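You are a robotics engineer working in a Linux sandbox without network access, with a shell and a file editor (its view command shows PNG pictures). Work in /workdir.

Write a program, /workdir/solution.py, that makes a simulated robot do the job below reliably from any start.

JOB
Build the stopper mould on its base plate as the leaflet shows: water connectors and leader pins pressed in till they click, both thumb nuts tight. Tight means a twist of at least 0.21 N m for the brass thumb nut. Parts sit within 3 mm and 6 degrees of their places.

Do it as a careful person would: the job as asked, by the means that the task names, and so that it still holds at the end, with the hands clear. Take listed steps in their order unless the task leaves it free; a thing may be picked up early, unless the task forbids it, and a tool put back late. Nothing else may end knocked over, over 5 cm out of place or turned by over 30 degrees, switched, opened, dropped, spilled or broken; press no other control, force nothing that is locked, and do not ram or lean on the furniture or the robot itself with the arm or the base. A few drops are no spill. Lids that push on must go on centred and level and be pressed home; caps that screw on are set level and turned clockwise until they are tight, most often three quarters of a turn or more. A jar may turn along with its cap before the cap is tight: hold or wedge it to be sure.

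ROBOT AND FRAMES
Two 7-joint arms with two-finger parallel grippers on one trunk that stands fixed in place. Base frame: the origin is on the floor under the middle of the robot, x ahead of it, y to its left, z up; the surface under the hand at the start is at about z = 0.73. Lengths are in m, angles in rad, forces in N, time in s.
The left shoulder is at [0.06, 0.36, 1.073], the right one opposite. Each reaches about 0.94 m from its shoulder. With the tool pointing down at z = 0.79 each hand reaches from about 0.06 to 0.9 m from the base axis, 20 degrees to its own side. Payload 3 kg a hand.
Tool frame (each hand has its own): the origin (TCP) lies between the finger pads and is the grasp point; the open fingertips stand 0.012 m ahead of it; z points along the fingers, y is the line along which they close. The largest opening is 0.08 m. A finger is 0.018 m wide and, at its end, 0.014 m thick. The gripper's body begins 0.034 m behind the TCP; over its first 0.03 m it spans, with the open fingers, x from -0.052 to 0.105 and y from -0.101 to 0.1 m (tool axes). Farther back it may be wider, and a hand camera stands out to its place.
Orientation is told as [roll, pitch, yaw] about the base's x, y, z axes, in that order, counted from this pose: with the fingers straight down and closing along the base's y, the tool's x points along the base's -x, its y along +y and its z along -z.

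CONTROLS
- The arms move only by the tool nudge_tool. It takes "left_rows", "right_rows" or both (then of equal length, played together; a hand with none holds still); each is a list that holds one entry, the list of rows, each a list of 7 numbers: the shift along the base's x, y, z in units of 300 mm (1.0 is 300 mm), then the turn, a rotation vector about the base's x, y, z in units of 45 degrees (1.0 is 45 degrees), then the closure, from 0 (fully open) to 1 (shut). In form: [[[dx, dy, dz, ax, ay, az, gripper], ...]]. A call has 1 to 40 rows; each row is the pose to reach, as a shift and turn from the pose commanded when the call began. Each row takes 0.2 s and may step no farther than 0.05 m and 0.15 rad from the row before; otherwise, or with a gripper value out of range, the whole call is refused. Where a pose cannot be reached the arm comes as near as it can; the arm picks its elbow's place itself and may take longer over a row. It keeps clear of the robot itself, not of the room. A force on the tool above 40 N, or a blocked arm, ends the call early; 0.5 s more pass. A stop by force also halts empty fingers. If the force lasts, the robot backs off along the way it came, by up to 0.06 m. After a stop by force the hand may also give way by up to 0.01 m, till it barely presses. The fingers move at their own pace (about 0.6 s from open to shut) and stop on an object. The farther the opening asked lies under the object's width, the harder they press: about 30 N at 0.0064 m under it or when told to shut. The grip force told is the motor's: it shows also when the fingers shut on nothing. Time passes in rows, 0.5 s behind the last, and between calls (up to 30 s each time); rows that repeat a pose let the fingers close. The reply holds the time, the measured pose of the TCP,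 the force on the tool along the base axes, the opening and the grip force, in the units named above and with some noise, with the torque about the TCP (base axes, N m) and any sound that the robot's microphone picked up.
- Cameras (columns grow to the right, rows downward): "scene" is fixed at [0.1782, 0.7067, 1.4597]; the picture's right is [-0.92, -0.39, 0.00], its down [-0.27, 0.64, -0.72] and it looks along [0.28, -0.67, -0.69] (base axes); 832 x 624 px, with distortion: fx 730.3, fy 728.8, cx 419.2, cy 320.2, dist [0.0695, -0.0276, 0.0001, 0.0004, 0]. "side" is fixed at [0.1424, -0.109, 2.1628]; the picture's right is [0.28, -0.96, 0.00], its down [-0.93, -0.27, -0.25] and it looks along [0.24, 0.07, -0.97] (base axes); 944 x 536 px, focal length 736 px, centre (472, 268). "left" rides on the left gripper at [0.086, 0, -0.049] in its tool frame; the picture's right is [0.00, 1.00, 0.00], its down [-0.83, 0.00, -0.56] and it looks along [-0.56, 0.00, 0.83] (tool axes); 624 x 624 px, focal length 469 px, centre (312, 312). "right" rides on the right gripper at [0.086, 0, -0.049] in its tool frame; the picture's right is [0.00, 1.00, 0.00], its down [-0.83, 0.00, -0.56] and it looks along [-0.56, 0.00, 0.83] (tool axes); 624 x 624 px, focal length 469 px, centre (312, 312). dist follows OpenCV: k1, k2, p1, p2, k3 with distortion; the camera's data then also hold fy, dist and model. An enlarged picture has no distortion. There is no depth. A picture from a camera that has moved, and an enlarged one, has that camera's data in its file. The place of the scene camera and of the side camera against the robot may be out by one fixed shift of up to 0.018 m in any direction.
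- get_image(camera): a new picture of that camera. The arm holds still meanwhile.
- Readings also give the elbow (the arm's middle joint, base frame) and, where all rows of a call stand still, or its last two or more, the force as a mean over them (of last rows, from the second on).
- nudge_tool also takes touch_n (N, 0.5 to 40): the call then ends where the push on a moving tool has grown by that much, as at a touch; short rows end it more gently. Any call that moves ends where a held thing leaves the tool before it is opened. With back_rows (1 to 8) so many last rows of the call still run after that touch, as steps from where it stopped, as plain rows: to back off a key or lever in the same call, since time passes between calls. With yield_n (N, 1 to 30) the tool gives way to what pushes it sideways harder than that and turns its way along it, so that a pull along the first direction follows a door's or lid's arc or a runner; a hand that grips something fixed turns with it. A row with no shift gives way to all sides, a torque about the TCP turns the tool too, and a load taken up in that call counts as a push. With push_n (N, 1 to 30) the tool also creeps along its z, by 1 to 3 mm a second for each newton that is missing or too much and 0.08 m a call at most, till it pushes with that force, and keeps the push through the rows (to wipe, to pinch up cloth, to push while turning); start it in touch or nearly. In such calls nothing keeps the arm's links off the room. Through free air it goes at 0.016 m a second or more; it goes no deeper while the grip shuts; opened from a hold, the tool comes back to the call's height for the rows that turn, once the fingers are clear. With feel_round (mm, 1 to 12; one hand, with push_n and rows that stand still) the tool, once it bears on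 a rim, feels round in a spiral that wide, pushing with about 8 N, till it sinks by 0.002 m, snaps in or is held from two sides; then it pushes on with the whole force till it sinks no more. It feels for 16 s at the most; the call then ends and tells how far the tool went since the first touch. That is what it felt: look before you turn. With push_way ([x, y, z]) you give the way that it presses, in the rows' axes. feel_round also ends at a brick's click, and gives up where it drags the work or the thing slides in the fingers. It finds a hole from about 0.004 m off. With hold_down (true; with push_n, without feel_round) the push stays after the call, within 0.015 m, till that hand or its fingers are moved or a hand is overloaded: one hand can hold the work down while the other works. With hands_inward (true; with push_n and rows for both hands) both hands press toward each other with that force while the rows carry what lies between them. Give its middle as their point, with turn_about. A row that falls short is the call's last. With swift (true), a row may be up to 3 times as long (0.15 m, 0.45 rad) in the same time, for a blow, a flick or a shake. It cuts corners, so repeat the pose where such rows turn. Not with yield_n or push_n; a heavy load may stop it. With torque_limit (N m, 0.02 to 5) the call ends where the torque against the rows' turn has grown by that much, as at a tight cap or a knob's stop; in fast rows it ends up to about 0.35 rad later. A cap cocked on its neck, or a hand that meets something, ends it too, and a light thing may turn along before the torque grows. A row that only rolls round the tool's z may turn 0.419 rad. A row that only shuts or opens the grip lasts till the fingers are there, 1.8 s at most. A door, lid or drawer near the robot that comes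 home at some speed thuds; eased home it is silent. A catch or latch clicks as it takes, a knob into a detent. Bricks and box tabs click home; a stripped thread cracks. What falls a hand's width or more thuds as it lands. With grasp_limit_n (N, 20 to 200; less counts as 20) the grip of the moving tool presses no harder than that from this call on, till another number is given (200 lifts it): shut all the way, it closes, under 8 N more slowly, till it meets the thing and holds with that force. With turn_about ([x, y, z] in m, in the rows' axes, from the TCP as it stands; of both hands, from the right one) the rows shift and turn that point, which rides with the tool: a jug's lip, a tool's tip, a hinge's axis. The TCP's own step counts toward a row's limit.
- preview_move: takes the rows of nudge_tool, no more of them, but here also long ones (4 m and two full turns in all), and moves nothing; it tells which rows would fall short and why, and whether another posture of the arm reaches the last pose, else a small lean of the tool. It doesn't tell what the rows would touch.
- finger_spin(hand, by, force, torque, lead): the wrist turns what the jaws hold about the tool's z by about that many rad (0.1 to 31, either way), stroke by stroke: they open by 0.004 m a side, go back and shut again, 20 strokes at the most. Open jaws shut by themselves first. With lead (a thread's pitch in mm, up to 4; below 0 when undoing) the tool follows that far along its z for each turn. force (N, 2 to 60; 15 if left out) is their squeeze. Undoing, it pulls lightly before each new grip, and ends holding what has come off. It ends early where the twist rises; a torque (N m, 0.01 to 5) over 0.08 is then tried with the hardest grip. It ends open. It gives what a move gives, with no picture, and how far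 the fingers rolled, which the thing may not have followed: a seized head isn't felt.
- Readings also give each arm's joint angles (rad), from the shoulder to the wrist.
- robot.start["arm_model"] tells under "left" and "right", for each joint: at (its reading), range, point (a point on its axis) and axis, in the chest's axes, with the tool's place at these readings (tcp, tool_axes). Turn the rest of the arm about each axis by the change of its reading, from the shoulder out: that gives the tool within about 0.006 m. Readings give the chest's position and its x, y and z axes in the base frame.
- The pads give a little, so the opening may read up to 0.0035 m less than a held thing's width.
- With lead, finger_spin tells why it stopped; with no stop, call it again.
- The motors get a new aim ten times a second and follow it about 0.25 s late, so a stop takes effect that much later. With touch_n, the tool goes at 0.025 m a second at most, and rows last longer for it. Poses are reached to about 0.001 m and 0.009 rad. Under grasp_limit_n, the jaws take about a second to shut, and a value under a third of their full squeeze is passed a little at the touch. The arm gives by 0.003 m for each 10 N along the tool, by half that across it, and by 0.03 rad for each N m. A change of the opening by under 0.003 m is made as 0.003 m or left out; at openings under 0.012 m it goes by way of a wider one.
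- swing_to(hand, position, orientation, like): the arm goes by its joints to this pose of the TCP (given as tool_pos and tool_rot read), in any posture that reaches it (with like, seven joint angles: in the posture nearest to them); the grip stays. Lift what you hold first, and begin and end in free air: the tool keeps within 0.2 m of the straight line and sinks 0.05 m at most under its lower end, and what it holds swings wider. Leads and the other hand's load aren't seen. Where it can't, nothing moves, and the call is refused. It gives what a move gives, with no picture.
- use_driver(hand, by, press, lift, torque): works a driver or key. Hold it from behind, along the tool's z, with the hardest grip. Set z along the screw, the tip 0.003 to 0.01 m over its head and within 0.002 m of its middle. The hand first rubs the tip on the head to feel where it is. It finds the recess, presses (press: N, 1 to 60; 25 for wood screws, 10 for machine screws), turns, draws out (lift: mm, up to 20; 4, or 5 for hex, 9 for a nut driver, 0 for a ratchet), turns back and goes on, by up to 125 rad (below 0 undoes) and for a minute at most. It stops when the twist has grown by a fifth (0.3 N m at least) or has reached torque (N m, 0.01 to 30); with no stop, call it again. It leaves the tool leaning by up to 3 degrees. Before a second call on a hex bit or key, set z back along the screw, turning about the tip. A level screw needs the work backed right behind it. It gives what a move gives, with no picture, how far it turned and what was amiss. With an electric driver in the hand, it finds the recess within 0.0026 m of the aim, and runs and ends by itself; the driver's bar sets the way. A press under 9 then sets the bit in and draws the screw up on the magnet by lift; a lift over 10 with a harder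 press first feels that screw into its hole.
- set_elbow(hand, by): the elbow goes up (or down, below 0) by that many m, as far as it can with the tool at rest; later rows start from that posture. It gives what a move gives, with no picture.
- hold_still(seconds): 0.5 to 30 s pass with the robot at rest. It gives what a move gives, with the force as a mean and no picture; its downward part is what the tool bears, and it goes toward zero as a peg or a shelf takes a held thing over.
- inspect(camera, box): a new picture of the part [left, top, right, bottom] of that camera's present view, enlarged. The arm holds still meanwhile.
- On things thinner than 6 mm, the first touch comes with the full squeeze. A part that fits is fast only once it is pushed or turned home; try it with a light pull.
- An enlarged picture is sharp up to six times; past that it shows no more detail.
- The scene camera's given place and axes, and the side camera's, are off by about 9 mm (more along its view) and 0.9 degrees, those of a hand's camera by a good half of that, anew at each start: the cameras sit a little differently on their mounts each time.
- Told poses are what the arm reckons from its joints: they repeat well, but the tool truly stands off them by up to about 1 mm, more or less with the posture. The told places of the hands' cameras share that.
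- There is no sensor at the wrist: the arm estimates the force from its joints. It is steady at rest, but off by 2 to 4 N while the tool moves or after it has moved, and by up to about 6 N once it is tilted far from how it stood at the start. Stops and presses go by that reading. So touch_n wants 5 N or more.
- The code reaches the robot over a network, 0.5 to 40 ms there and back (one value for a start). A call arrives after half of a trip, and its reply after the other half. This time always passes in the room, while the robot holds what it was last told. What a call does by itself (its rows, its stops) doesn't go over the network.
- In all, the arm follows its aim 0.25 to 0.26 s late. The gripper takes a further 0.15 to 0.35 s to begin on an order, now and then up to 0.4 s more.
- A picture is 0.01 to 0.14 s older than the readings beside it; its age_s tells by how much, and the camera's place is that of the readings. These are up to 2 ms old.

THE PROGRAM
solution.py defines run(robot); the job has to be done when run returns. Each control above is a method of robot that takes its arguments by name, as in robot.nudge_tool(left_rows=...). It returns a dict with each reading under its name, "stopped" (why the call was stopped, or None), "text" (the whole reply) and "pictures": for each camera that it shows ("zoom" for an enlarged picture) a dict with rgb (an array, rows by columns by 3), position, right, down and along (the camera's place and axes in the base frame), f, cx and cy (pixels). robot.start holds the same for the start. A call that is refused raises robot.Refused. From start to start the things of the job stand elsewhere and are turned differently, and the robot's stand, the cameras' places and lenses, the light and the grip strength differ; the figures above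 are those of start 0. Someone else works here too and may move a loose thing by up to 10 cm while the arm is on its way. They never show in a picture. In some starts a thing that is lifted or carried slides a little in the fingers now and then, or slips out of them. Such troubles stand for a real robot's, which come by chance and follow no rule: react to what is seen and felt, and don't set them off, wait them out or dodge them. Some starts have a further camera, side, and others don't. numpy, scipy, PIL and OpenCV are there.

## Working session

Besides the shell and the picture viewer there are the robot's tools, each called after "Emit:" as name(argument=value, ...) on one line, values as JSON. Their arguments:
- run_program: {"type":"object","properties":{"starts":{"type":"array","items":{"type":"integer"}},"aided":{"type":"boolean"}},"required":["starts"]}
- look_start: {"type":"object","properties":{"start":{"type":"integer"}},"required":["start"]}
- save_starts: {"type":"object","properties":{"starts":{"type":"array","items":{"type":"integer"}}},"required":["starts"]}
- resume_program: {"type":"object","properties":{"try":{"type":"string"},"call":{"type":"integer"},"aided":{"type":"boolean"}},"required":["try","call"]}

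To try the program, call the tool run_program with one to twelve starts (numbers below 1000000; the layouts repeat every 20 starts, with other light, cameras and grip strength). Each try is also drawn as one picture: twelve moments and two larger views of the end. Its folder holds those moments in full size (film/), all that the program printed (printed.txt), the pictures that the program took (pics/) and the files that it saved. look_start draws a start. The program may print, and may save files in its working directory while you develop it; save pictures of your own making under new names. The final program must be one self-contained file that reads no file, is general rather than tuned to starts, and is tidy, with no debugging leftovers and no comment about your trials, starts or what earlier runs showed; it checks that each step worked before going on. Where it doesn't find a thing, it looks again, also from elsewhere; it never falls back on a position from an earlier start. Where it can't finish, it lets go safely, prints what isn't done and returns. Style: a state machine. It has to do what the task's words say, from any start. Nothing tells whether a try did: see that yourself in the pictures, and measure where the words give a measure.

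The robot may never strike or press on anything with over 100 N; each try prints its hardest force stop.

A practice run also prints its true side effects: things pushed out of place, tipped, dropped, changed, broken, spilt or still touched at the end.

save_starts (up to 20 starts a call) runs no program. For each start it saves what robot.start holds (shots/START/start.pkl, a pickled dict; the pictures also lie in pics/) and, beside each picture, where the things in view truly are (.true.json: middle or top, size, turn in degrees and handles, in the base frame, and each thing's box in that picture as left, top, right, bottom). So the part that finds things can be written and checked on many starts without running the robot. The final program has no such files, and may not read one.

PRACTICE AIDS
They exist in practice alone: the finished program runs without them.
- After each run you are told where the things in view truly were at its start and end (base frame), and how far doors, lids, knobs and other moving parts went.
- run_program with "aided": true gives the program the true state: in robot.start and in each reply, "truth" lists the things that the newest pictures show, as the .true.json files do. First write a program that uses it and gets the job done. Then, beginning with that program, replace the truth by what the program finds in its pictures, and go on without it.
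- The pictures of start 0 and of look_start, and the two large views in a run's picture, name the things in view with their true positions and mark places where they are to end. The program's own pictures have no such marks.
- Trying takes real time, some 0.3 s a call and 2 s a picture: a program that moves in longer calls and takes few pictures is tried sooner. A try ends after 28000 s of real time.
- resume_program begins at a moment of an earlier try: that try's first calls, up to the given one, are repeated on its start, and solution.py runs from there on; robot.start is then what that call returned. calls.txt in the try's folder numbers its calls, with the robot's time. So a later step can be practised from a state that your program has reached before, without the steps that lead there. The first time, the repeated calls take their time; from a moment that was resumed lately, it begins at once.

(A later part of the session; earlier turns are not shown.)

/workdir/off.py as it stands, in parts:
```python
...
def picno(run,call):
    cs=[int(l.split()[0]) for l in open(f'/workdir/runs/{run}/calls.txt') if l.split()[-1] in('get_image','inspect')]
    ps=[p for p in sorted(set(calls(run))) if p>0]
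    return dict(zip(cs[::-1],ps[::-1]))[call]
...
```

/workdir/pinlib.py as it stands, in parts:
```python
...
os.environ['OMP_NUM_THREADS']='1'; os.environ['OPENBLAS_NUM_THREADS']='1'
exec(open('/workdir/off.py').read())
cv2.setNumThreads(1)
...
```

Emit:
run_program(starts=[81,82,83,84,85,86,87,88,89,90])

```text
start 81: the program ran to its end; ended at 1520 s after 641 calls; force stops 0; side effects: none; picture: runs/039_start81/film.png
truly, at the start (base frame, m): black ejector plate middle [0.255, 0.207, 0.737], turned 71.0 degrees; red retainer plate middle [0.354, 0.262, 0.735], turned -91.0 degrees; silver core plate middle [0.46, 0.313, 0.739], turned -106.0 degrees; blue clamp plate middle [0.58, 0.425, 0.735], turned 86.0 degrees; ejector pin middle [0.54, -0.117, 0.779], turned -90.0 degrees; copper core middle [0.231, -0.339, 0.747], turned 76.0 degrees; ejector pin middle [0.54, -0.162, 0.779], turned -90.0 degrees; copper core middle [0.304, -0.227, 0.747], turned -152.0 degrees; ejector pin middle [0.54, -0.207, 0.779], turned -90.0 degrees; copper core middle [0.346, -0.145, 0.747], turned 137.0 degrees; yellow return spring middle [0.559, 0.166, 0.742], turned -134.0 degrees; green riser block middle [0.423, 0.503, 0.755], turned -124.0 degrees; yellow return spring middle [0.59, -0.114, 0.742], turned 113.0 degrees; green riser block middle [0.309, 0.467, 0.755], turned 119.0 degrees; black leader pin middle [0.388, -0.232, 0.738], turned 117.0 degrees; brass thumb nut middle [0.252, -0.144, 0.744], turned 103.0 degrees
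truly, at the end (base frame, m): black ejector plate middle [0.41, 0.06, 0.753], turned -90.0 degrees; red retainer plate middle [0.41, 0.06, 0.765], turned -90.0 degrees; silver core plate middle [0.41, 0.06, 0.805], turned -90.0 degrees; blue clamp plate middle [0.41, 0.06, 0.819], turned 90.0 degrees; ejector pin middle [0.41, 0.06, 0.798], turned -71.0 degrees; copper core middle [0.41, 0.034, 0.825], turned -2.0 degrees; ejector pin middle [0.41, 0.086, 0.798], turned -51.0 degrees; copper core middle [0.41, 0.086, 0.825], turned -121.0 degrees; ejector pin middle [0.41, 0.034, 0.798], turned -70.0 degrees; copper core middle [0.41, 0.06, 0.825], turned -172.0 degrees; yellow return spring middle [0.41, 0.01, 0.783], turned 176.0 degrees; green riser block middle [0.41, 0.146, 0.771], turned 90.0 degrees; yellow return spring middle [0.41, 0.11, 0.783], turned -178.0 degrees; green riser block middle [0.41, -0.025, 0.771], turned 89.0 degrees; black leader pin middle [0.41, 0.11, 0.821], turned 111.0 degrees; brass thumb nut middle [0.41, -0.026, 0.838], turned 114.0 degrees
carry_over: the right arm's swing was cut short (stopped (right hand): the held thing left the tool; the commanded pose is now the measured one)
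The mould is built.

start 82: the program ran to its end; ended at 1594 s after 696 calls; force stops 0; side effects: none; picture: runs/039_start82/film.png
truly, at the start (base frame, m): black ejector plate middle [0.405, 0.227, 0.737], turned -92.0 degrees; red retainer plate middle [0.399, 0.031, 0.735], turned -105.0 degrees; silver core plate middle [0.591, 0.253, 0.739], turned -94.0 degrees; blue clamp plate middle [0.772, 0.328, 0.735], turned 155.0 degrees; ejector pin middle [0.69, -0.167, 0.779], turned -90.0 degrees; copper core middle [0.696, -0.048, 0.747], turned -28.0 degrees; ejector pin middle [0.69, -0.212, 0.779], turned -90.0 degrees; copper core middle [0.765, -0.354, 0.747], turned -56.0 degrees; ejector pin middle [0.69, -0.257, 0.779], turned -90.0 degrees; copper core middle [0.423, -0.414, 0.747], turned 133.0 degrees; yellow return spring middle [0.517, -0.185, 0.742], turned 25.0 degrees; green riser block middle [0.511, 0.433, 0.755], turned 168.0 degrees; yellow return spring middle [0.468, -0.072, 0.742], turned -123.0 degrees; green riser block middle [0.509, 0.268, 0.755], turned 86.0 degrees; black leader pin middle [0.548, -0.359, 0.738], turned -11.0 degrees; brass thumb nut middle [0.641, -0.354, 0.744], turned 50.0 degrees
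truly, at the end (base frame, m): black ejector plate middle [0.56, 0.01, 0.753], turned -90.0 degrees; red retainer plate middle [0.56, 0.009, 0.765], turned -90.0 degrees; silver core plate middle [0.56, 0.01, 0.805], turned -90.0 degrees; blue clamp plate middle [0.56, 0.01, 0.819], turned 90.0 degrees; ejector pin middle [0.56, 0.01, 0.798], turned -70.0 degrees; copper core middle [0.56, 0.036, 0.825], turned 22.0 degrees; ejector pin middle [0.56, 0.036, 0.798], turned -49.0 degrees; copper core middle [0.56, 0.01, 0.825], turned -6.0 degrees; ejector pin middle [0.56, -0.016, 0.798], turned -50.0 degrees; copper core middle [0.56, -0.016, 0.825], turned -137.0 degrees; yellow return spring middle [0.56, 0.06, 0.783], turned 55.0 degrees; green riser block middle [0.56, -0.077, 0.771], turned 90.0 degrees; yellow return spring middle [0.56, -0.04, 0.783], turned -53.0 degrees; green riser block middle [0.56, 0.096, 0.771], turned 90.0 degrees; black leader pin middle [0.56, 0.06, 0.821], turned -64.0 degrees; brass thumb nut middle [0.56, 0.096, 0.838], turned 41.0 degrees
take: the leader pin is not where it was
The mould is built.

start 83: the program ran to its end; ended at 1500 s after 647 calls; force stops 0; side effects: none; picture: runs/039_start83/film.png
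truly, at the start (base frame, m): black ejector plate middle [0.384, 0.33, 0.737], turned -92.0 degrees; red retainer plate middle [0.481, 0.297, 0.735], turned 105.0 degrees; silver core plate middle [0.576, 0.347, 0.739], turned -86.0 degrees; blue clamp plate middle [0.736, 0.406, 0.735], turned -93.0 degrees; ejector pin middle [0.64, -0.117, 0.779], turned -90.0 degrees; copper core middle [0.402, -0.048, 0.747], turned -162.0 degrees; ejector pin middle [0.64, -0.162, 0.779], turned -90.0 degrees; copper core middle [0.678, -0.232, 0.747], turned 46.0 degrees; ejector pin middle [0.64, -0.207, 0.779], turned -90.0 degrees; copper core middle [0.413, -0.124, 0.747], turned -166.0 degrees; yellow return spring middle [0.617, 0.166, 0.742], turned 94.0 degrees; green riser block middle [0.445, 0.456, 0.755], turned -108.0 degrees; yellow return spring middle [0.379, 0.004, 0.742], turned -170.0 degrees; green riser block middle [0.374, 0.128, 0.755], turned 6.0 degrees; black leader pin middle [0.362, -0.342, 0.738], turned -175.0 degrees; brass thumb nut middle [0.662, 0.065, 0.744], turned -167.0 degrees
truly, at the end (base frame, m): black ejector plate middle [0.51, 0.06, 0.753], turned -90.0 degrees; red retainer plate middle [0.51, 0.06, 0.765], turned 90.0 degrees; silver core plate middle [0.51, 0.06, 0.805], turned -90.0 degrees; blue clamp plate middle [0.51, 0.06, 0.819], turned -90.0 degrees; ejector pin middle [0.51, 0.06, 0.798], turned -70.0 degrees; copper core middle [0.51, 0.034, 0.825], turned -112.0 degrees; ejector pin middle [0.51, 0.086, 0.798], turned -71.0 degrees; copper core middle [0.51, 0.06, 0.825], turned 142.0 degrees; ejector pin middle [0.51, 0.034, 0.798], turned -71.0 degrees; copper core middle [0.51, 0.086, 0.825], turned -137.0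 degrees; yellow return spring middle [0.51, 0.11, 0.783], turned 63.0 degrees; green riser block middle [0.51, -0.026, 0.771], turned -90.0 degrees; yellow return spring middle [0.51, 0.009, 0.783], turned 180.0 degrees; green riser block middle [0.511, 0.146, 0.771], turned -90.0 degrees; black leader pin middle [0.51, 0.01, 0.821], turned 102.0 degrees; brass thumb nut middle [0.51, -0.026, 0.838], turned 104.0 degrees
take: the left hand does not hold the return spring as it should
carry_over: the left hand was held up (stopped in row 3 (left hand): the held thing left the tool; the commanded pose is now the measured one)
carry_over: the left hand was held up (stopped in row 4 (left hand): the held thing left the tool; the commanded pose is now the measured one)
The mould is built.

start 84: the program ran to its end; ended at 1521 s after 659 calls; force stops 1, the hardest at 40 N; side effects: none; picture: runs/039_start84/film.png
truly, at the start (base frame, m): black ejector plate middle [0.311, 0.232, 0.737], turned 84.0 degrees; red retainer plate middle [0.41, 0.332, 0.735], turned -90.0 degrees; silver core plate middle [0.495, 0.363, 0.739], turned -87.0 degrees; blue clamp plate middle [0.594, 0.316, 0.735], turned 98.0 degrees; ejector pin middle [0.59, -0.067, 0.779], turned -90.0 degrees; copper core middle [0.451, -0.115, 0.747], turned -13.0 degrees; ejector pin middle [0.59, -0.112, 0.779], turned -90.0 degrees; copper core middle [0.449, -0.059, 0.747], turned -80.0 degrees; ejector pin middle [0.59, -0.157, 0.779], turned -90.0 degrees; copper core middle [0.396, -0.17, 0.747], turned 33.0 degrees; yellow return spring middle [0.285, 0.046, 0.742], turned 127.0 degrees; green riser block middle [0.336, 0.413, 0.755], turned 18.0 degrees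; yellow return spring middle [0.29, -0.255, 0.742], turned 107.0 degrees; green riser block middle [0.44, 0.528, 0.755], turned -123.0 degrees; black leader pin middle [0.361, -0.118, 0.738], turned 20.0 degrees; brass thumb nut middle [0.397, -0.267, 0.744], turned -2.0 degrees
truly, at the end (base frame, m): black ejector plate middle [0.46, 0.11, 0.753], turned 90.0 degrees; red retainer plate middle [0.46, 0.11, 0.765], turned -90.0 degrees; silver core plate middle [0.46, 0.11, 0.805], turned -90.0 degrees; blue clamp plate middle [0.46, 0.11, 0.819], turned 90.0 degrees; ejector pin middle [0.46, 0.136, 0.798], turned -50.0 degrees; copper core middle [0.46, 0.11, 0.825], turned 44.0 degrees; ejector pin middle [0.461, 0.11, 0.798], turned -71.0 degrees; copper core middle [0.46, 0.084, 0.825], turned -50.0 degrees; ejector pin middle [0.46, 0.084, 0.798], turned -71.0 degrees; copper core middle [0.46, 0.136, 0.825], turned 63.0 degrees; yellow return spring middle [0.46, 0.059, 0.783], turned 97.0 degrees; green riser block middle [0.461, 0.024, 0.771], turned -90.0 degrees; yellow return spring middle [0.46, 0.16, 0.783], turned 179.0 degrees; green riser block middle [0.46, 0.196, 0.771], turned -90.0 degrees; black leader pin middle [0.461, 0.16, 0.821], turned -70.0 degrees; brass thumb nut middle [0.46, 0.024, 0.838], turned 5.0 degrees
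take: the left hand does not hold the red connector as it should
take: the left hand was held up (stopped in row 5 (left hand): the held thing left the tool; the commanded pose is now the measured one)
The mould is built.

start 85: the program ran to its end; ended at 1407 s after 591 calls; force stops 0; side effects: none; picture: runs/039_start85/film.png
truly, at the start (base frame, m): black ejector plate middle [0.461, 0.254, 0.737], turned -84.0 degrees; red retainer plate middle [0.75, 0.07, 0.735], turned 38.0 degrees; silver core plate middle [0.65, 0.324, 0.739], turned -90.0 degrees; blue clamp plate middle [0.732, 0.349, 0.735], turned -88.0 degrees; ejector pin middle [0.74, -0.117, 0.779], turned -90.0 degrees; copper core middle [0.435, -0.02, 0.747], turned -144.0 degrees; ejector pin middle [0.74, -0.162, 0.779], turned -90.0 degrees; copper core middle [0.455, 0.081, 0.747], turned 71.0 degrees; ejector pin middle [0.74, -0.207, 0.779], turned -90.0 degrees; copper core middle [0.512, -0.174, 0.747], turned 79.0 degrees; yellow return spring middle [0.697, -0.069, 0.742], turned -57.0 degrees; green riser block middle [0.552, 0.529, 0.755], turned 82.0 degrees; yellow return spring middle [0.48, -0.104, 0.742], turned 48.0 degrees; green riser block middle [0.52, 0.383, 0.755], turned 16.0 degrees; black leader pin middle [0.577, -0.334, 0.738], turned 150.0 degrees; brass thumb nut middle [0.563, -0.124, 0.744], turned -122.0 degrees
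truly, at the end (base frame, m): black ejector plate middle [0.61, 0.06, 0.753], turned -90.0 degrees; red retainer plate middle [0.61, 0.06, 0.765], turned 90.0 degrees; silver core plate middle [0.61, 0.06, 0.805], turned -90.0 degrees; blue clamp plate middle [0.61, 0.06, 0.819], turned -90.0 degrees; ejector pin middle [0.61, 0.034, 0.798], turned -70.0 degrees; copper core middle [0.61, 0.06, 0.825], turned -114.0 degrees; ejector pin middle [0.61, 0.086, 0.798], turned -71.0 degrees; copper core middle [0.61, 0.086, 0.825], turned 89.0 degrees; ejector pin middle [0.61, 0.06, 0.798], turned -50.0 degrees; copper core middle [0.61, 0.034, 0.825], turned 109.0 degrees; yellow return spring middle [0.61, 0.009, 0.783], turned -67.0 degrees; green riser block middle [0.61, -0.026, 0.771], turned 90.0 degrees; yellow return spring middle [0.61, 0.11, 0.783], turned 58.0 degrees; green riser block middle [0.61, 0.146, 0.771], turned -91.0 degrees; black leader pin middle [0.61, 0.01, 0.822], turned -29.0 degrees; brass thumb nut middle [0.61, 0.146, 0.838], turned -140.0 degrees
The mould is built.

start 86: the program ran to its end; ended at 1209 s after 606 calls; force stops 0; side effects: none; picture: runs/039_start86/film.png
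truly, at the start (base frame, m): black ejector plate middle [0.416, 0.281, 0.737], turned -94.0 degrees; red retainer plate middle [0.51, 0.23, 0.735], turned -91.0 degrees; silver core plate middle [0.588, 0.271, 0.739], turned -88.0 degrees; blue clamp plate middle [0.777, 0.353, 0.735], turned 153.0 degrees; ejector pin middle [0.69, -0.167, 0.779], turned -90.0 degrees; copper core middle [0.442, -0.057, 0.747], turned -145.0 degrees; ejector pin middle [0.69, -0.212, 0.779], turned -90.0 degrees; copper core middle [0.649, -0.436, 0.747], turned 158.0 degrees; ejector pin middle [0.69, -0.257, 0.779], turned -90.0 degrees; copper core middle [0.728, 0.024, 0.747], turned -17.0 degrees; yellow return spring middle [0.656, -0.048, 0.742], turned -97.0 degrees; green riser block middle [0.43, 0.059, 0.755], turned -137.0 degrees; yellow return spring middle [0.454, -0.346, 0.742], turned -72.0 degrees; green riser block middle [0.42, 0.416, 0.755], turned -63.0 degrees; black leader pin middle [0.762, -0.247, 0.738], turned 114.0 degrees; brass thumb nut middle [0.456, -0.157, 0.744], turned -47.0 degrees
truly, at the end (base frame, m): black ejector plate middle [0.56, 0.01, 0.753], turned -90.0 degrees; red retainer plate middle [0.51, 0.23, 0.735], turned -91.0 degrees; silver core plate middle [0.588, 0.271, 0.739], turned -88.0 degrees; blue clamp plate middle [0.777, 0.353, 0.735], turned 153.0 degrees; ejector pin middle [0.56, 0.01, 0.798], turned -70.0 degrees; copper core middle [0.442, -0.057, 0.747], turned -145.0 degrees; ejector pin middle [0.717, -0.128, 0.736], turned 175.0 degrees; copper core middle [0.649, -0.436, 0.747], turned 158.0 degrees; ejector pin middle [0.56, 0.036, 0.798], turned -50.0 degrees; yellow return spring middle [0.518, -0.212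, 0.742], turned -177.0 degrees; green riser block middle [0.43, 0.059, 0.755], turned -137.0 degrees; yellow return spring middle [0.454, -0.346, 0.742], turned -72.0 degrees; green riser block middle [0.42, 0.416, 0.755], turned -63.0 degrees; black leader pin middle [0.517, -0.28, 0.738], turned 114.0 degrees; brass thumb nut middle [0.456, -0.157, 0.744], turned -47.0 degrees; black leader pin middle [0.61, -0.35, 0.738], turned 107.0 degrees
take: the left hand does not hold the red connector as it should
hand_over: the left hand does not hold the red connector as it should
carry_over: the right hand was held up (stopped in row 4 (right hand): the held thing left the tool; the commanded pose is now the measured one)
shove: there is no way to take the ejector pin
shove: there is no way to take the ejector pin
shove: there is no way to take the ejector pin
shove: there is no way to take the ejector pin
shove: there is no way to take the ejector pin
shove: there is no way to take the ejector pin
shove: there is no way to take the ejector pin
shove: there is no way to take the ejector pin
shove: there is no way to take the ejector pin
shove: there is no way to take the ejector pin
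shove: there is no way to take the ejector pin
Not done: ejector pin, red retainer plate, return spring, return spring, riser block, riser block, silver core plate, leader pin, leader pin, copper core, copper core, copper core, blue clamp plate, thumb nut, thumb nut

start 87: the program ran to its end; ended at 1501 s after 626 calls; force stops 0; side effects: none; picture: runs/039_start87/film.png
truly, at the start (base frame, m): black ejector plate middle [0.465, 0.219, 0.737], turned -95.0 degrees; red retainer plate middle [0.569, 0.237, 0.735], turned -102.0 degrees; silver core plate middle [0.753, 0.316, 0.739], turned -3.0 degrees; blue clamp plate middle [0.695, 0.471, 0.735], turned 170.0 degrees; ejector pin middle [0.74, -0.167, 0.779], turned -90.0 degrees; copper core middle [0.577, -0.189, 0.747], turned -115.0 degrees; ejector pin middle [0.74, -0.212, 0.779], turned -90.0 degrees; copper core middle [0.454, -0.107, 0.747], turned -48.0 degrees; ejector pin middle [0.74, -0.257, 0.779], turned -90.0 degrees; copper core middle [0.478, -0.263, 0.747], turned 120.0 degrees; yellow return spring middle [0.461, -0.043, 0.742], turned -142.0 degrees; green riser block middle [0.461, 0.342, 0.755], turned 110.0 degrees; yellow return spring middle [0.546, -0.25, 0.742], turned -40.0 degrees; green riser block middle [0.74, 0.015, 0.755], turned 153.0 degrees; black leader pin middle [0.63, -0.43, 0.738], turned 87.0 degrees; brass thumb nut middle [0.772, -0.382, 0.744], turned -7.0 degrees
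truly, at the end (base frame, m): black ejector plate middle [0.61, 0.01, 0.753], turned -90.0 degrees; red retainer plate middle [0.61, 0.01, 0.765], turned -90.0 degrees; silver core plate middle [0.61, 0.01, 0.805], turned -90.0 degrees; blue clamp plate middle [0.611, 0.01, 0.819], turned 90.0 degrees; ejector pin middle [0.61, -0.016, 0.798], turned -91.0 degrees; copper core middle [0.61, 0.01, 0.825], turned -85.0 degrees; ejector pin middle [0.61, 0.036, 0.798], turned -49.0 degrees; copper core middle [0.61, 0.036, 0.825], turned -18.0 degrees; ejector pin middle [0.61, 0.01, 0.798], turned -49.0 degrees; copper core middle [0.61, -0.016, 0.825], turned 137.0 degrees; yellow return spring middle [0.61, 0.06, 0.783], turned -112.0 degrees; green riser block middle [0.61, -0.076, 0.771], turned 90.0 degrees; yellow return spring middle [0.61, -0.041, 0.783], turned -30.0 degrees; green riser block middle [0.61, 0.096, 0.771], turned 91.0 degrees; black leader pin middle [0.61, -0.04, 0.822], turned -94.0 degrees; brass thumb nut middle [0.61, 0.096, 0.838], turned 20.0 degrees
The mould is built.

start 88: the program ran to its end; ended at 1832 s after 798 calls; force stops 0; side effects: none; picture: runs/039_start88/film.png
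truly, at the start (base frame, m): black ejector plate middle [0.312, 0.23, 0.737], turned 92.0 degrees; red retainer plate middle [0.412, 0.298, 0.735], turned -88.0 degrees; silver core plate middle [0.524, 0.328, 0.739], turned -85.0 degrees; blue clamp plate middle [0.616, 0.287, 0.735], turned 88.0 degrees; ejector pin middle [0.59, -0.117, 0.779], turned -90.0 degrees; copper core middle [0.569, 0.101, 0.747], turned -108.0 degrees; ejector pin middle [0.59, -0.162, 0.779], turned -90.0 degrees; copper core middle [0.339, -0.058, 0.747], turned 146.0 degrees; ejector pin middle [0.59, -0.207, 0.779], turned -90.0 degrees; copper core middle [0.384, -0.117, 0.747], turned 123.0 degrees; yellow return spring middle [0.599, 0.022, 0.742], turned 55.0 degrees; green riser block middle [0.324, 0.424, 0.755], turned -157.0 degrees; yellow return spring middle [0.387, -0.212, 0.742], turned -86.0 degrees; green riser block middle [0.417, 0.42, 0.755], turned -170.0 degrees; black leader pin middle [0.452, -0.276, 0.738], turned -81.0 degrees; brass thumb nut middle [0.72, -0.154, 0.744], turned 137.0 degrees
truly, at the end (base frame, m): black ejector plate middle [0.46, 0.06, 0.753], turned 90.0 degrees; red retainer plate middle [0.46, 0.06, 0.765], turned -90.0 degrees; silver core plate middle [0.46, 0.06, 0.805], turned -90.0 degrees; blue clamp plate middle [0.46, 0.06, 0.819], turned 90.0 degrees; ejector pin middle [0.46, 0.06, 0.798], turned -72.0 degrees; copper core middle [0.46, 0.06, 0.825], turned 1.0 degrees; ejector pin middle [0.46, 0.086, 0.798], turned -71.0 degrees; copper core middle [0.46, 0.035, 0.825], turned 176.0 degrees; ejector pin middle [0.461, 0.034, 0.798], turned -71.0 degrees; copper core middle [0.46, 0.086, 0.825], turned 112.0 degrees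; yellow return spring middle [0.46, 0.11, 0.783], turned 25.0 degrees; green riser block middle [0.461, 0.146, 0.771], turned -90.0 degrees; yellow return spring middle [0.46, 0.01, 0.783], turned -144.0 degrees; green riser block middle [0.459, -0.026, 0.771], turned 90.0 degrees; black leader pin middle [0.46, 0.11, 0.821], turned 92.0 degrees; brass thumb nut middle [0.46, 0.146, 0.838], turned 165.0 degrees
take: the red connector is not where it was
set_aside: the right arm's swing was cut short (stopped (right hand): the held thing left the tool; the commanded pose is now the measured one)
take: the left hand was held up (stopped in row 4 (left hand): the held thing left the tool; the commanded pose is now the measured one)
take: the left hand was held up (stopped in row 7 (left hand): the held thing left the tool; the commanded pose is now the measured one)
The mould is built.

start 89: the program ran to its end; ended at 1552 s after 665 calls; force stops 0; side effects: none; picture: runs/039_start89/film.png
truly, at the start (base frame, m): black ejector plate middle [0.738, 0.522, 0.737], turned -165.0 degrees; red retainer plate middle [0.443, 0.418, 0.735], turned -123.0 degrees; silver core plate middle [0.594, 0.422, 0.739], turned -89.0 degrees; blue clamp plate middle [0.69, 0.307, 0.735], turned -103.0 degrees; ejector pin middle [0.69, -0.017, 0.779], turned -90.0 degrees; copper core middle [0.438, 0.017, 0.747], turned 91.0 degrees; ejector pin middle [0.69, -0.062, 0.779], turned -90.0 degrees; copper core middle [0.549, -0.252, 0.747], turned 91.0 degrees; ejector pin middle [0.69, -0.107, 0.779], turned -90.0 degrees; copper core middle [0.518, -0.095, 0.747], turned 104.0 degrees; yellow return spring middle [0.661, 0.07, 0.742], turned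 124.0 degrees; green riser block middle [0.411, 0.566, 0.755], turned 151.0 degrees; yellow return spring middle [0.387, 0.161, 0.742], turned -7.0 degrees; green riser block middle [0.545, 0.603, 0.755], turned -36.0 degrees; black leader pin middle [0.509, -0.198, 0.738], turned -6.0 degrees; brass thumb nut middle [0.486, -0.151, 0.744], turned -116.0 degrees
truly, at the end (base frame, m): black ejector plate middle [0.56, 0.16, 0.753], turned 90.0 degrees; red retainer plate middle [0.56, 0.16, 0.765], turned 90.0 degrees; silver core plate middle [0.56, 0.16, 0.805], turned -90.0 degrees; blue clamp plate middle [0.56, 0.16, 0.819], turned -90.0 degrees; ejector pin middle [0.56, 0.16, 0.798], turned -90.0 degrees; copper core middle [0.56, 0.186, 0.825], turned 123.0 degrees; ejector pin middle [0.56, 0.134, 0.798], turned -70.0 degrees; copper core middle [0.56, 0.134, 0.825], turned 111.0 degrees; ejector pin middle [0.56, 0.186, 0.798], turned -70.0 degrees; copper core middle [0.56, 0.161, 0.825], turned 133.0 degrees; yellow return spring middle [0.56, 0.21, 0.783], turned 112.0 degrees; green riser block middle [0.56, 0.075, 0.771], turned 90.0 degrees; yellow return spring middle [0.56, 0.11, 0.783], turned -17.0 degrees; green riser block middle [0.56, 0.246, 0.771], turned -90.0 degrees; black leader pin middle [0.56, 0.11, 0.822], turned -67.0 degrees; brass thumb nut middle [0.56, 0.246, 0.838], turned -88.0 degrees
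take: the right hand does not hold the blue connector as it should
The mould is built.

start 90: the program ran to its end; ended at 1634 s after 1137 calls; force stops 0; side effects: none; picture: runs/039_start90/film.png
truly, at the start (base frame, m): black ejector plate middle [0.259, 0.19, 0.737], turned -91.0 degrees; red retainer plate middle [0.343, 0.252, 0.735], turned -91.0 degrees; silver core plate middle [0.467, 0.281, 0.739], turned -89.0 degrees; blue clamp plate middle [0.551, 0.283, 0.735], turned -84.0 degrees; ejector pin middle [0.54, -0.167, 0.779], turned -90.0 degrees; copper core middle [0.546, -0.357, 0.747], turned 124.0 degrees; ejector pin middle [0.54, -0.212, 0.779], turned -90.0 degrees; copper core middle [0.242, -0.14, 0.747], turned 53.0 degrees; ejector pin middle [0.54, -0.257, 0.779], turned -90.0 degrees; copper core middle [0.328, -0.205, 0.747], turned -69.0 degrees; yellow return spring middle [0.237, 0.025, 0.742], turned -26.0 degrees; green riser block middle [0.233, 0.301, 0.755], turned -68.0 degrees; yellow return spring middle [0.289, -0.041, 0.742], turned -155.0 degrees; green riser block middle [0.353, 0.383, 0.755], turned -101.0 degrees; black leader pin middle [0.429, -0.228, 0.738], turned 76.0 degrees; brass thumb nut middle [0.339, -0.266, 0.744], turned -124.0 degrees
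truly, at the end (base frame, m): black ejector plate middle [0.441, 0.013, 0.774], turned 92.0 degrees; red retainer plate middle [0.343, 0.252, 0.735], turned -91.0 degrees; silver core plate middle [0.467, 0.281, 0.739], turned -89.0 degrees; blue clamp plate middle [0.551, 0.283, 0.735], turned -84.0 degrees; ejector pin middle [0.54, -0.167, 0.779], turned -90.0 degrees; copper core middle [0.546, -0.357, 0.747], turned 124.0 degrees; ejector pin middle [0.54, -0.212, 0.779], turned -90.0 degrees; copper core middle [0.242, -0.14, 0.747], turned 53.0 degrees; ejector pin middle [0.54, -0.257, 0.779], turned -90.0 degrees; copper core middle [0.328, -0.205, 0.747], turned -69.0 degrees; yellow return spring middle [0.237, 0.025, 0.742], turned -26.0 degrees; green riser block middle [0.233, 0.301, 0.755], turned -68.0 degrees; yellow return spring middle [0.289, -0.041, 0.742], turned -155.0 degrees; green riser block middle [0.353, 0.383, 0.755], turned -101.0 degrees; black leader pin middle [0.429, -0.228, 0.738], turned 76.0 degrees; brass thumb nut middle [0.339, -0.266, 0.744], turned -124.0 degrees
carry_over: the right hand does not hold the black ejector plate as it should
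carry_over: the right hand does not hold the black ejector plate as it should
check: the black ejector plate is not at its place
choose: no black ejector plate is to be seen
the left hand was held up (out of reach)
the left hand was held up (out of reach)
the left hand was held up (out of reach)
choose: no black ejector plate is to be seen
choose: no black ejector plate is to be seen
choose: no black ejector plate is to be seen
choose: no black ejector plate is to be seen
choose: no black ejector plate is to be seen
choose: no black ejector plate is to be seen
the right hand was held up (out of reach)
the right hand was held up (out of reach)
the right hand was held up (out of reach)
the right hand was held up (out of reach)
choose: no black ejector plate is to be seen
Not done: black ejector plate, ejector pin, ejector pin, ejector pin, red retainer plate, return spring, return spring, riser block, riser block, silver core plate, leader pin, leader pin, copper core, copper core, copper core, blue clamp plate, thumb nut, thumb nut
```

```bash
cd /workdir && python3 - <<'EOF'
import cv2,numpy as np
a=cv2.imread('/workdir/runs/039_start86/film.png')[600:]; b=cv2.imread('/workdir/runs/039_start90/film.png')[600:]
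cv2.imwrite('/workdir/v/m1.png',np.vstack([a,b]))
EOF
for s in 86 90; do grep -E "get_image|inspect" runs/039_start$s/calls.txt | awk '{printf "%s%s ", $1, ($NF=="inspect"?"i":"")}' | cut -c1-1100; echo; done
```

```text
3 5 7 9 11 13 15 18 20 22 24 26 28 30 32 34 36 38 40 42 44 47 49 51 53 55 57 59 61 64i 66i 68i 70i 72i 74i 76i 78i 80i 82i 84i 86i 89i 91i 94i 96i 98i 100i 103i 105i 108i 110i 114i 123 124 133 145 150i 172 174 176 178i 180i 182i 186i 197 198 207 219 224 232 237 242 250 255 259 271i 273i 275i 279 281 283 285i 287i 289i 291i 293i 295i 298 306 311 321 323 325 327i 329i 331i 333i 335i 337i 340 354 356 358 361i 375 377 379 381i 383i 385i 390i 392i 394i 397 399 401 403i 405i 407i 412i 414i 416i 419 421 423 425i 427i 429i 434i 436i 438i 441 443 445 447i 449i 451i 456i 458i 460i 463 465 467 469i 471i 473i 478i 480i 482i 485 487 489 491i 493i 495i 500i 502i 504i 507 509 511 513i 515i 517i 522i 524i 526i 529 531 533 535i 537i 539i 544i 546i 548i 551 553 555 557i 559i 561i 566i 568i 570i 573 575 577 579i 581i 583i 588i 590i 592i 595 597 599 601i 603i 605i 

3 5 7 9 11 13 15 18 20 22 24 26 28 30 32 34 36 38 40 42 44 47 49 51 53 55 57 59 61 64i 66i 68i 70i 72i 74i 76i 78i 81i 83i 86i 88i 90i 92i 95i 97i 100i 102i 104i 106i 108i 110i 114i 125 126 135 147 151i 160 161 170 182 187 202 206 209 213 215 219 221i 223i 225i 227i 229i 231i 233 235 237 239 242 244 246 248 251i 253i 255i 257 259 261 263 265 267 269 271 274 276 278 280 282 284 286 288 290i 292i 294i 296i 298i 300i 302i 304i 306i 308i 310i 312i 315i 317i 319i 323 326 328 331i 333i 335i 337 339 341 343 346 348 350 352 354i 356i 358i 360 362 364 366 368 370 372 374 377 379 381 383 385 387 389 391 398i 400i 403i 405i 407i 410i 412i 414i 416i 418i 420i 424i 426i 430 433 435 437i 439i 441i 443 445 447 449 452 454 456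 458 460i 462i 464i 466 468 470 472 474 476 478 480 483 485 487 489 491 493 495 497 500i 502i 505i 507i 509i 511i 513i 515i 517i 519i 521i 523i 525i 527i 530i 532i 534i 538 541 543 546i 548i 550i 552 554 556 558 561 563 565 567 570i 572i 574i 576 578 580 582 584 586 588 590 593 595 597 599 601 603 605 607 609i 611i 613i 615i 617i 619i 621i 623i 625i 627i 629i 631i 633i 635i 637
```

View /workdir/v/m1.png

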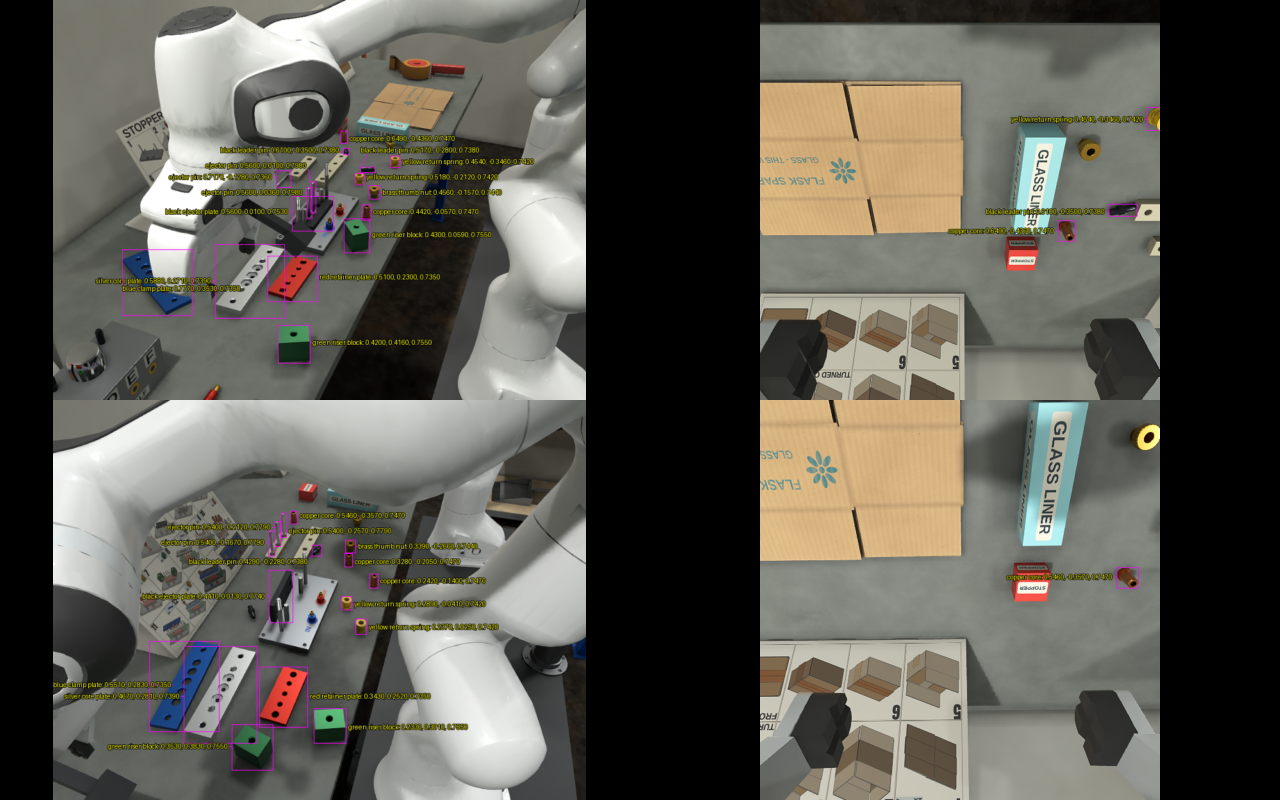

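```bash
cd /workdir && sed -n 178,222p runs/039_start90/calls.txt | awk '{printf "%s:%s:%s ", $1,$2,$4}'; cat > /tmp/m2.py <<'EOF'
exec(open('/workdir/off.py').read())
rows=[]
for run,cs in (('039_start90',(187,202,206,213)),('039_start90',(215,219,221,223)),('039_start86',(279,285,390,392))):
    ims=[]
    for c in cs:
        f=glob.glob(f'/workdir/runs/{run}/pics/{picno(run,c):03d}_*.png')[0]; im=cv2.resize(cv2.imread(f),(380,380)); cv2.putText(im,f'{run[-2:]}#{c}',(5,20),0,0.6,(0,255,255),2); ims.append(im)
    rows.append(np.hstack(ims))
cv2.imwrite('/workdir/v/m1.png',np.vstack(rows))
EOF
python3 /tmp/m2.py
```

```text
178:286.6:nudge_tool 179:287.5:nudge_tool 180:288.6:nudge_tool 181:290.7:nudge_tool 182:290.7:get_image 183:294.8:nudge_tool 184:298.1:swing_to 185:302.6:swing_to 186:303.7:nudge_tool 187:303.7:get_image 188:304.6:nudge_tool 189:307.7:nudge_tool 190:309.5:nudge_tool 191:311.4:nudge_tool 192:312.9:nudge_tool 193:317.5:swing_to 194:323.6:nudge_tool 195:323.9:nudge_tool 196:325.3:nudge_tool 197:326.0:swing_to 198:332.1:nudge_tool 199:333.0:nudge_tool 200:334.1:nudge_tool 201:336.0:nudge_tool 202:336.0:get_image 203:336.9:nudge_tool 204:338.4:nudge_tool 205:340.1:swing_to 206:340.1:get_image 207:341.0:nudge_tool 208:344.1:swing_to 209:344.2:get_image 210:345.2:nudge_tool 211:347.4:nudge_tool 212:350.1:swing_to 213:350.1:get_image 214:351.7:swing_to 215:351.7:get_image 216:353.8:swing_to 217:356.0:nudge_tool 218:358.1:swing_to 219:358.1:get_image 220:363.3:swing_to 221:363.3:inspect 222:366.1:swing_to 
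```

View /workdir/v/m1.png

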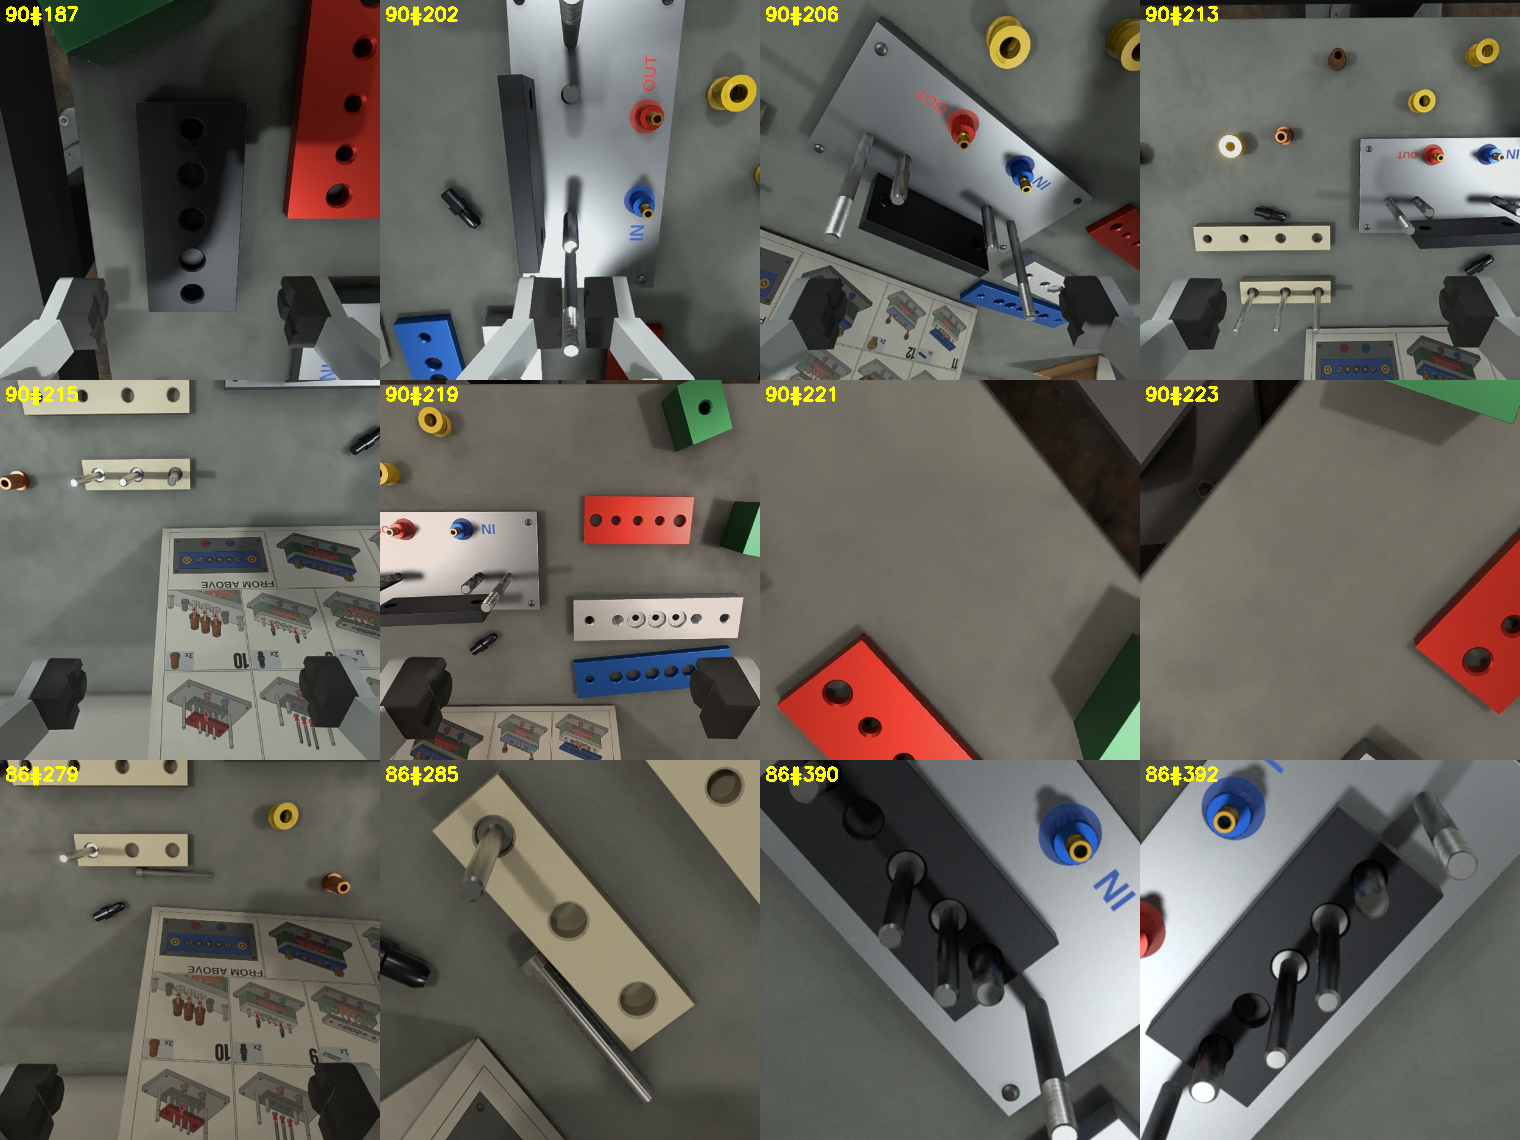

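```bash
cd /workdir && cat src/z_dev.py | sed -n 1,125p | cut -c1-170; cat build.py; sed -n 1,40p src/e_hand.py | cut -c1-150; ls runs | grep -E "start(6|66|46|10|70|50)$" | tr '\n' ' '
```

```text
# ---------------------------------------------------------------- development only
import pickle, time, io, base64
np.set_printoptions(precision=2, suppress=True, linewidth=170)
SHARED = {k.name: k for k in (*PARTS, PIN_RACK, LONG_RACK, BASE_PLATE)}
SHARED.update({f"step{i}": s for i, s in enumerate(STEPS)})
CALLS = [0]
REFS = {}


class Spy:
    def __init__(self, robot):
        self.robot, self.start, self.Refused = robot, robot.start, robot.Refused

    def __getattr__(self, name):
        def call(**kw):
            CALLS[0] += 1
            r = getattr(self.robot, name)(**kw)
            self.last = r
            extra = {k: v for k, v in r.items() if not k.startswith(("left_", "right_", "chest", "text", "pictures", "truth", "time_s", "stopped")) and "joints allow" not
            opts = {k: v for k, v in kw.items() if k in ("touch_n", "push_n", "feel_round", "by", "torque", "torque_limit", "yield_n")}
            h = kw.get("hand") or ("left" if "left_rows" in kw else "right")
            if name not in ("get_image", "inspect") and (opts or extra or r.get("stopped") or abs(r[h + "_gripper_force"] - getattr(Spy, h, 0)) > 8):
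                print(f"    #{CALLS[0]} t={r['time_s']:.0f} {name} {h} {opts} z={r[h + '_tool_pos'][2]} F={r[h + '_force']} w={r[h + '_grip_width']} g={r[h + '_gripper_fo
            if name not in ("get_image", "inspect"):
                setattr(Spy, h, r[h + "_gripper_force"])
            return r
        return call


class Saver(pickle.Pickler):
    def persistent_id(self, obj):
        if isinstance(obj, Spy):
            return "robot"
        if isinstance(obj, View):
            if id(obj) not in REFS:
                REFS[id(obj)] = len(REFS)
                with open(f"ref_{REFS[id(obj)]}.pkl", "wb") as f:
                    pickle.dump({k: v for k, v in obj.__dict__.items() if k not in ("heeded", "screens")}, f)
            return f"view:{REFS[id(obj)]}"
        if isinstance(obj, (Kind, Step)):
            return next(k for k, v in SHARED.items() if v is obj)
        if isinstance(obj, type) and obj.__name__ in globals() and obj.__module__ == Kind.__module__:
            return "class:" + obj.__name__
        return None


def restore(data, robot, folder):
    class Loader(pickle.Unpickler):
        def persistent_load(self, key):
            if key.startswith("view:"):
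                view = View.__new__(View)
                view.__dict__.update(pickle.load(open(f"{folder}/ref_{key[5:]}.pkl", "rb")), screens=[])
                if "image" in view.__dict__:
                    view.rgb, view.white = np.uint8(np.clip(view.__dict__.pop("image") / 1.1, 0, 255)), np.float32([1 / 1.1] * 3)
                view.heeded = np.full(view.rgb.shape[:2], 255, np.uint8)
                return view
            return robot if key == "robot" else globals()[key[6:]] if key.startswith("class:") else SHARED[key]
    return Loader(io.BytesIO(data)).load()


def checkpoint(builder, state):
    name = state.__name__
    built = len(builder.site.built) if builder.site else -1
    if name == "choose" or name == "take":
        print(f"== #{CALLS[0]} {name} {built} {builder.step.kind.name if built < len(STEPS) else ''}" + (f" {builder.taking.hand.side}>{builder.placing.hand.side} aside={
    else:
        print(f"  - #{CALLS[0]} {name}")
    for hand in builder.hands:
        hand.reply = {k: v for k, v in hand.reply.items() if k not in ("pictures", "truth")}
    with open(f"state_{CALLS[0]:04d}_{name}.pkl", "wb") as f:
        Saver(f).dump(builder)
    if STOP_AT is not None and name == "choose" and built >= STOP_AT:
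        raise StopIteration


def dev_view(tag, view, items, text, others=()):
    print(f"    #{CALLS[0]} {tag}: {text}")
    im = np.clip(view.image[..., ::-1], 0, 255).astype(np.uint8).copy()
    for shape, frame in items:
        for p in view.edges_of(shape, frame, others)[1]:
            cv2.circle(im, tuple(int(x * 16) for x in p), 10, (255, 0, 255), -1, cv2.LINE_AA, 4)
    cv2.imwrite(f"dev_{CALLS[0]:04d}_{tag}.jpg", im)


def dev_masks(views):
    if len(views) < 9:
        cv2.imwrite(f"dev_{CALLS[0]:04d}_masks.jpg", np.hstack([np.clip(v.image[..., ::-1] * (0.35 + 0.65 / 255 * v.heeded[..., None]), 0, 255) for v in views[:3]]).astyp


def dev_survey(builder, pairs):
    site = builder.site
    print("base", site.base[:3, 3] * 1e3, heading(site.base) / DEG, "clutter", len(site.clutter))
    print(*[f"{''.join(w[0] for w in t.kind.name.split())}:{t.score:.2f}" for t in site.things])
    im = np.zeros((700, 450, 3), np.uint8)
    for pts, tint in ((site.clutter, (0.3, 0.6, 1)), (site.cloud()[len(site.clutter):], (1, 1, 0.5))):
        for p in pts[np.argsort(pts[:, 2])]:
            cv2.circle(im, (int((p[0] - site.base[0, 3] + 0.3) * 500), int(350 - (p[1] - site.base[1, 3]) * 500)), 2, [float(c * min(255, 60 + (p[2] - site.level) * 1200)
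    cv2.imwrite("dev_map.jpg", im)


import builtins
LOG = open("log.txt", "w")


def print(*a, **k):
    text = " ".join(map(str, a))
    LOG.write(text + "\n"); LOG.flush()
    if not text.startswith((" ", "==", "base ")) and text.count(":0.") < 5:
        builtins.print(f"#{CALLS[0]} {text[:150]}")


def run(robot):
    spy = Spy(robot)
    try:
        if RESUME is None:
            builder = Builder(spy)
            builder.run(builder.locate_base)
        else:
            CALLS[0] = RESUME[1]
            builder = restore(base64.b64decode(RESUME[0]), spy, RESUME[3])
            builder.run(getattr(builder, RESUME[2]))
    except StopIteration:
        pass
"""build.py final | dev [stop=N] [resume=runs/X/state_NNNN_name.pkl] [extra=file]"""
import sys,base64,os,re
mode=sys.argv[1]; o=dict(a.split('=') for a in sys.argv[2:])
src=''.join(open(f'/workdir/src/{f}.py').read() for f in ('a_geom','kin','b_shapes','c_vision','d_find','e_hand','f_plan','g_build'))
if mode=='final':
    src=''.join(l for l in src.splitlines(True) if not l.rstrip().endswith('# DEV'))
else:
    src+=open('/workdir/src/z_dev.py').read()+f"\nSTOP_AT={o.get('stop')}\n"
    if 'resume' in o:
        m=re.search(r'state_(\d+)_(\w+)\.pkl',o['resume'])
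        src+=f"RESUME=({base64.b64encode(open(o['resume'],'rb').read())!r},{int(m[1])},{o.get('state',m[2])!r},{os.path.abspath(os.path.dirname(o['resume']))!r})\n"
    else: src+="RESUME=None\n"
    if 'extra' in o: src+=open(o['extra']).read()
open('/workdir/solution.py','w').write(src); compile(src,'solution.py','exec'); print(len(src.splitlines()),'lines')


# ---------------------------------------------------------------- hands

CAMERA = pose(rotation(Y * -34.26 * DEG) @ rotation(Z * 90 * DEG), (0.0859, 0, -0.0485))
WIDEST = 0.08
FINGERTIP = 12 * MM
FINGER = Block((23, 27, 47))
BODY_BOXES = np.array([[(-21, -102, -50), (21, 102, -34)], [(-32, -103, -115), (32, 103, -44)],
                       [(-53, -18, -115), (-27, 18, -47)], [(75, -14, -90), (114, 14, -49)],
                       [(32, -14, -115), (85, 14, -72)], [(-60, -60, -300), (60, 60, -108)]]) * MM
FINGER_BOXES = np.array([[(-9, 0, 5), (9, 15, 12)], [(-9.5, 0, -5), (9.5, 18, 5)],
                         [(-10, 0, -18), (10, 22, -5)], [(-11, 0, -34), (11, 27, -18)]]) * MM


class Trouble(Exception):
    """A step did not go as it should."""


def hand_boxes(opening):
    """The hand as boxes in the tool's frame, each given by two opposite corners."""
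    finger = FINGER_BOXES + Y * opening / 2
    return np.vstack([BODY_BOXES, finger, finger * [1, -1, 1]])


def lowest_corners(tool, opening):
    """The heights of the lowest corner of the hand's body, and of its fingers."""
    heights = tool[2, 3] + (hand_boxes(opening) * tool[2, :3]).min(axis=1).sum(axis=1)
    return np.array([heights[:len(BODY_BOXES)].min(), heights[len(BODY_BOXES):].min()])


def raised(frame, height):
    return shift(z=max(height - frame[2, 3], 0)) @ frame


def camera_at(place, yaw, lean):
    """The tool's pose that brings its camera to a place."""
    tool = tool_down((0, 0, 0), yaw, lean)
    return shift(*place - (tool @ CAMERA)[:3, 3]) @ tool

007_start10 007_start6 029_start46 029_start50 033_start6 034_start66 034_start70 036_start10 
```

Emit:
save_starts(starts=[86,90])

```text
shots/86: start.pkl, pics/000_scene.true.json, pics/000_right.true.json, pics/000_left.true.json, pics/000_side.true.json
shots/90: start.pkl, pics/000_scene.true.json, pics/000_right.true.json, pics/000_left.true.json, pics/000_side.true.json
```

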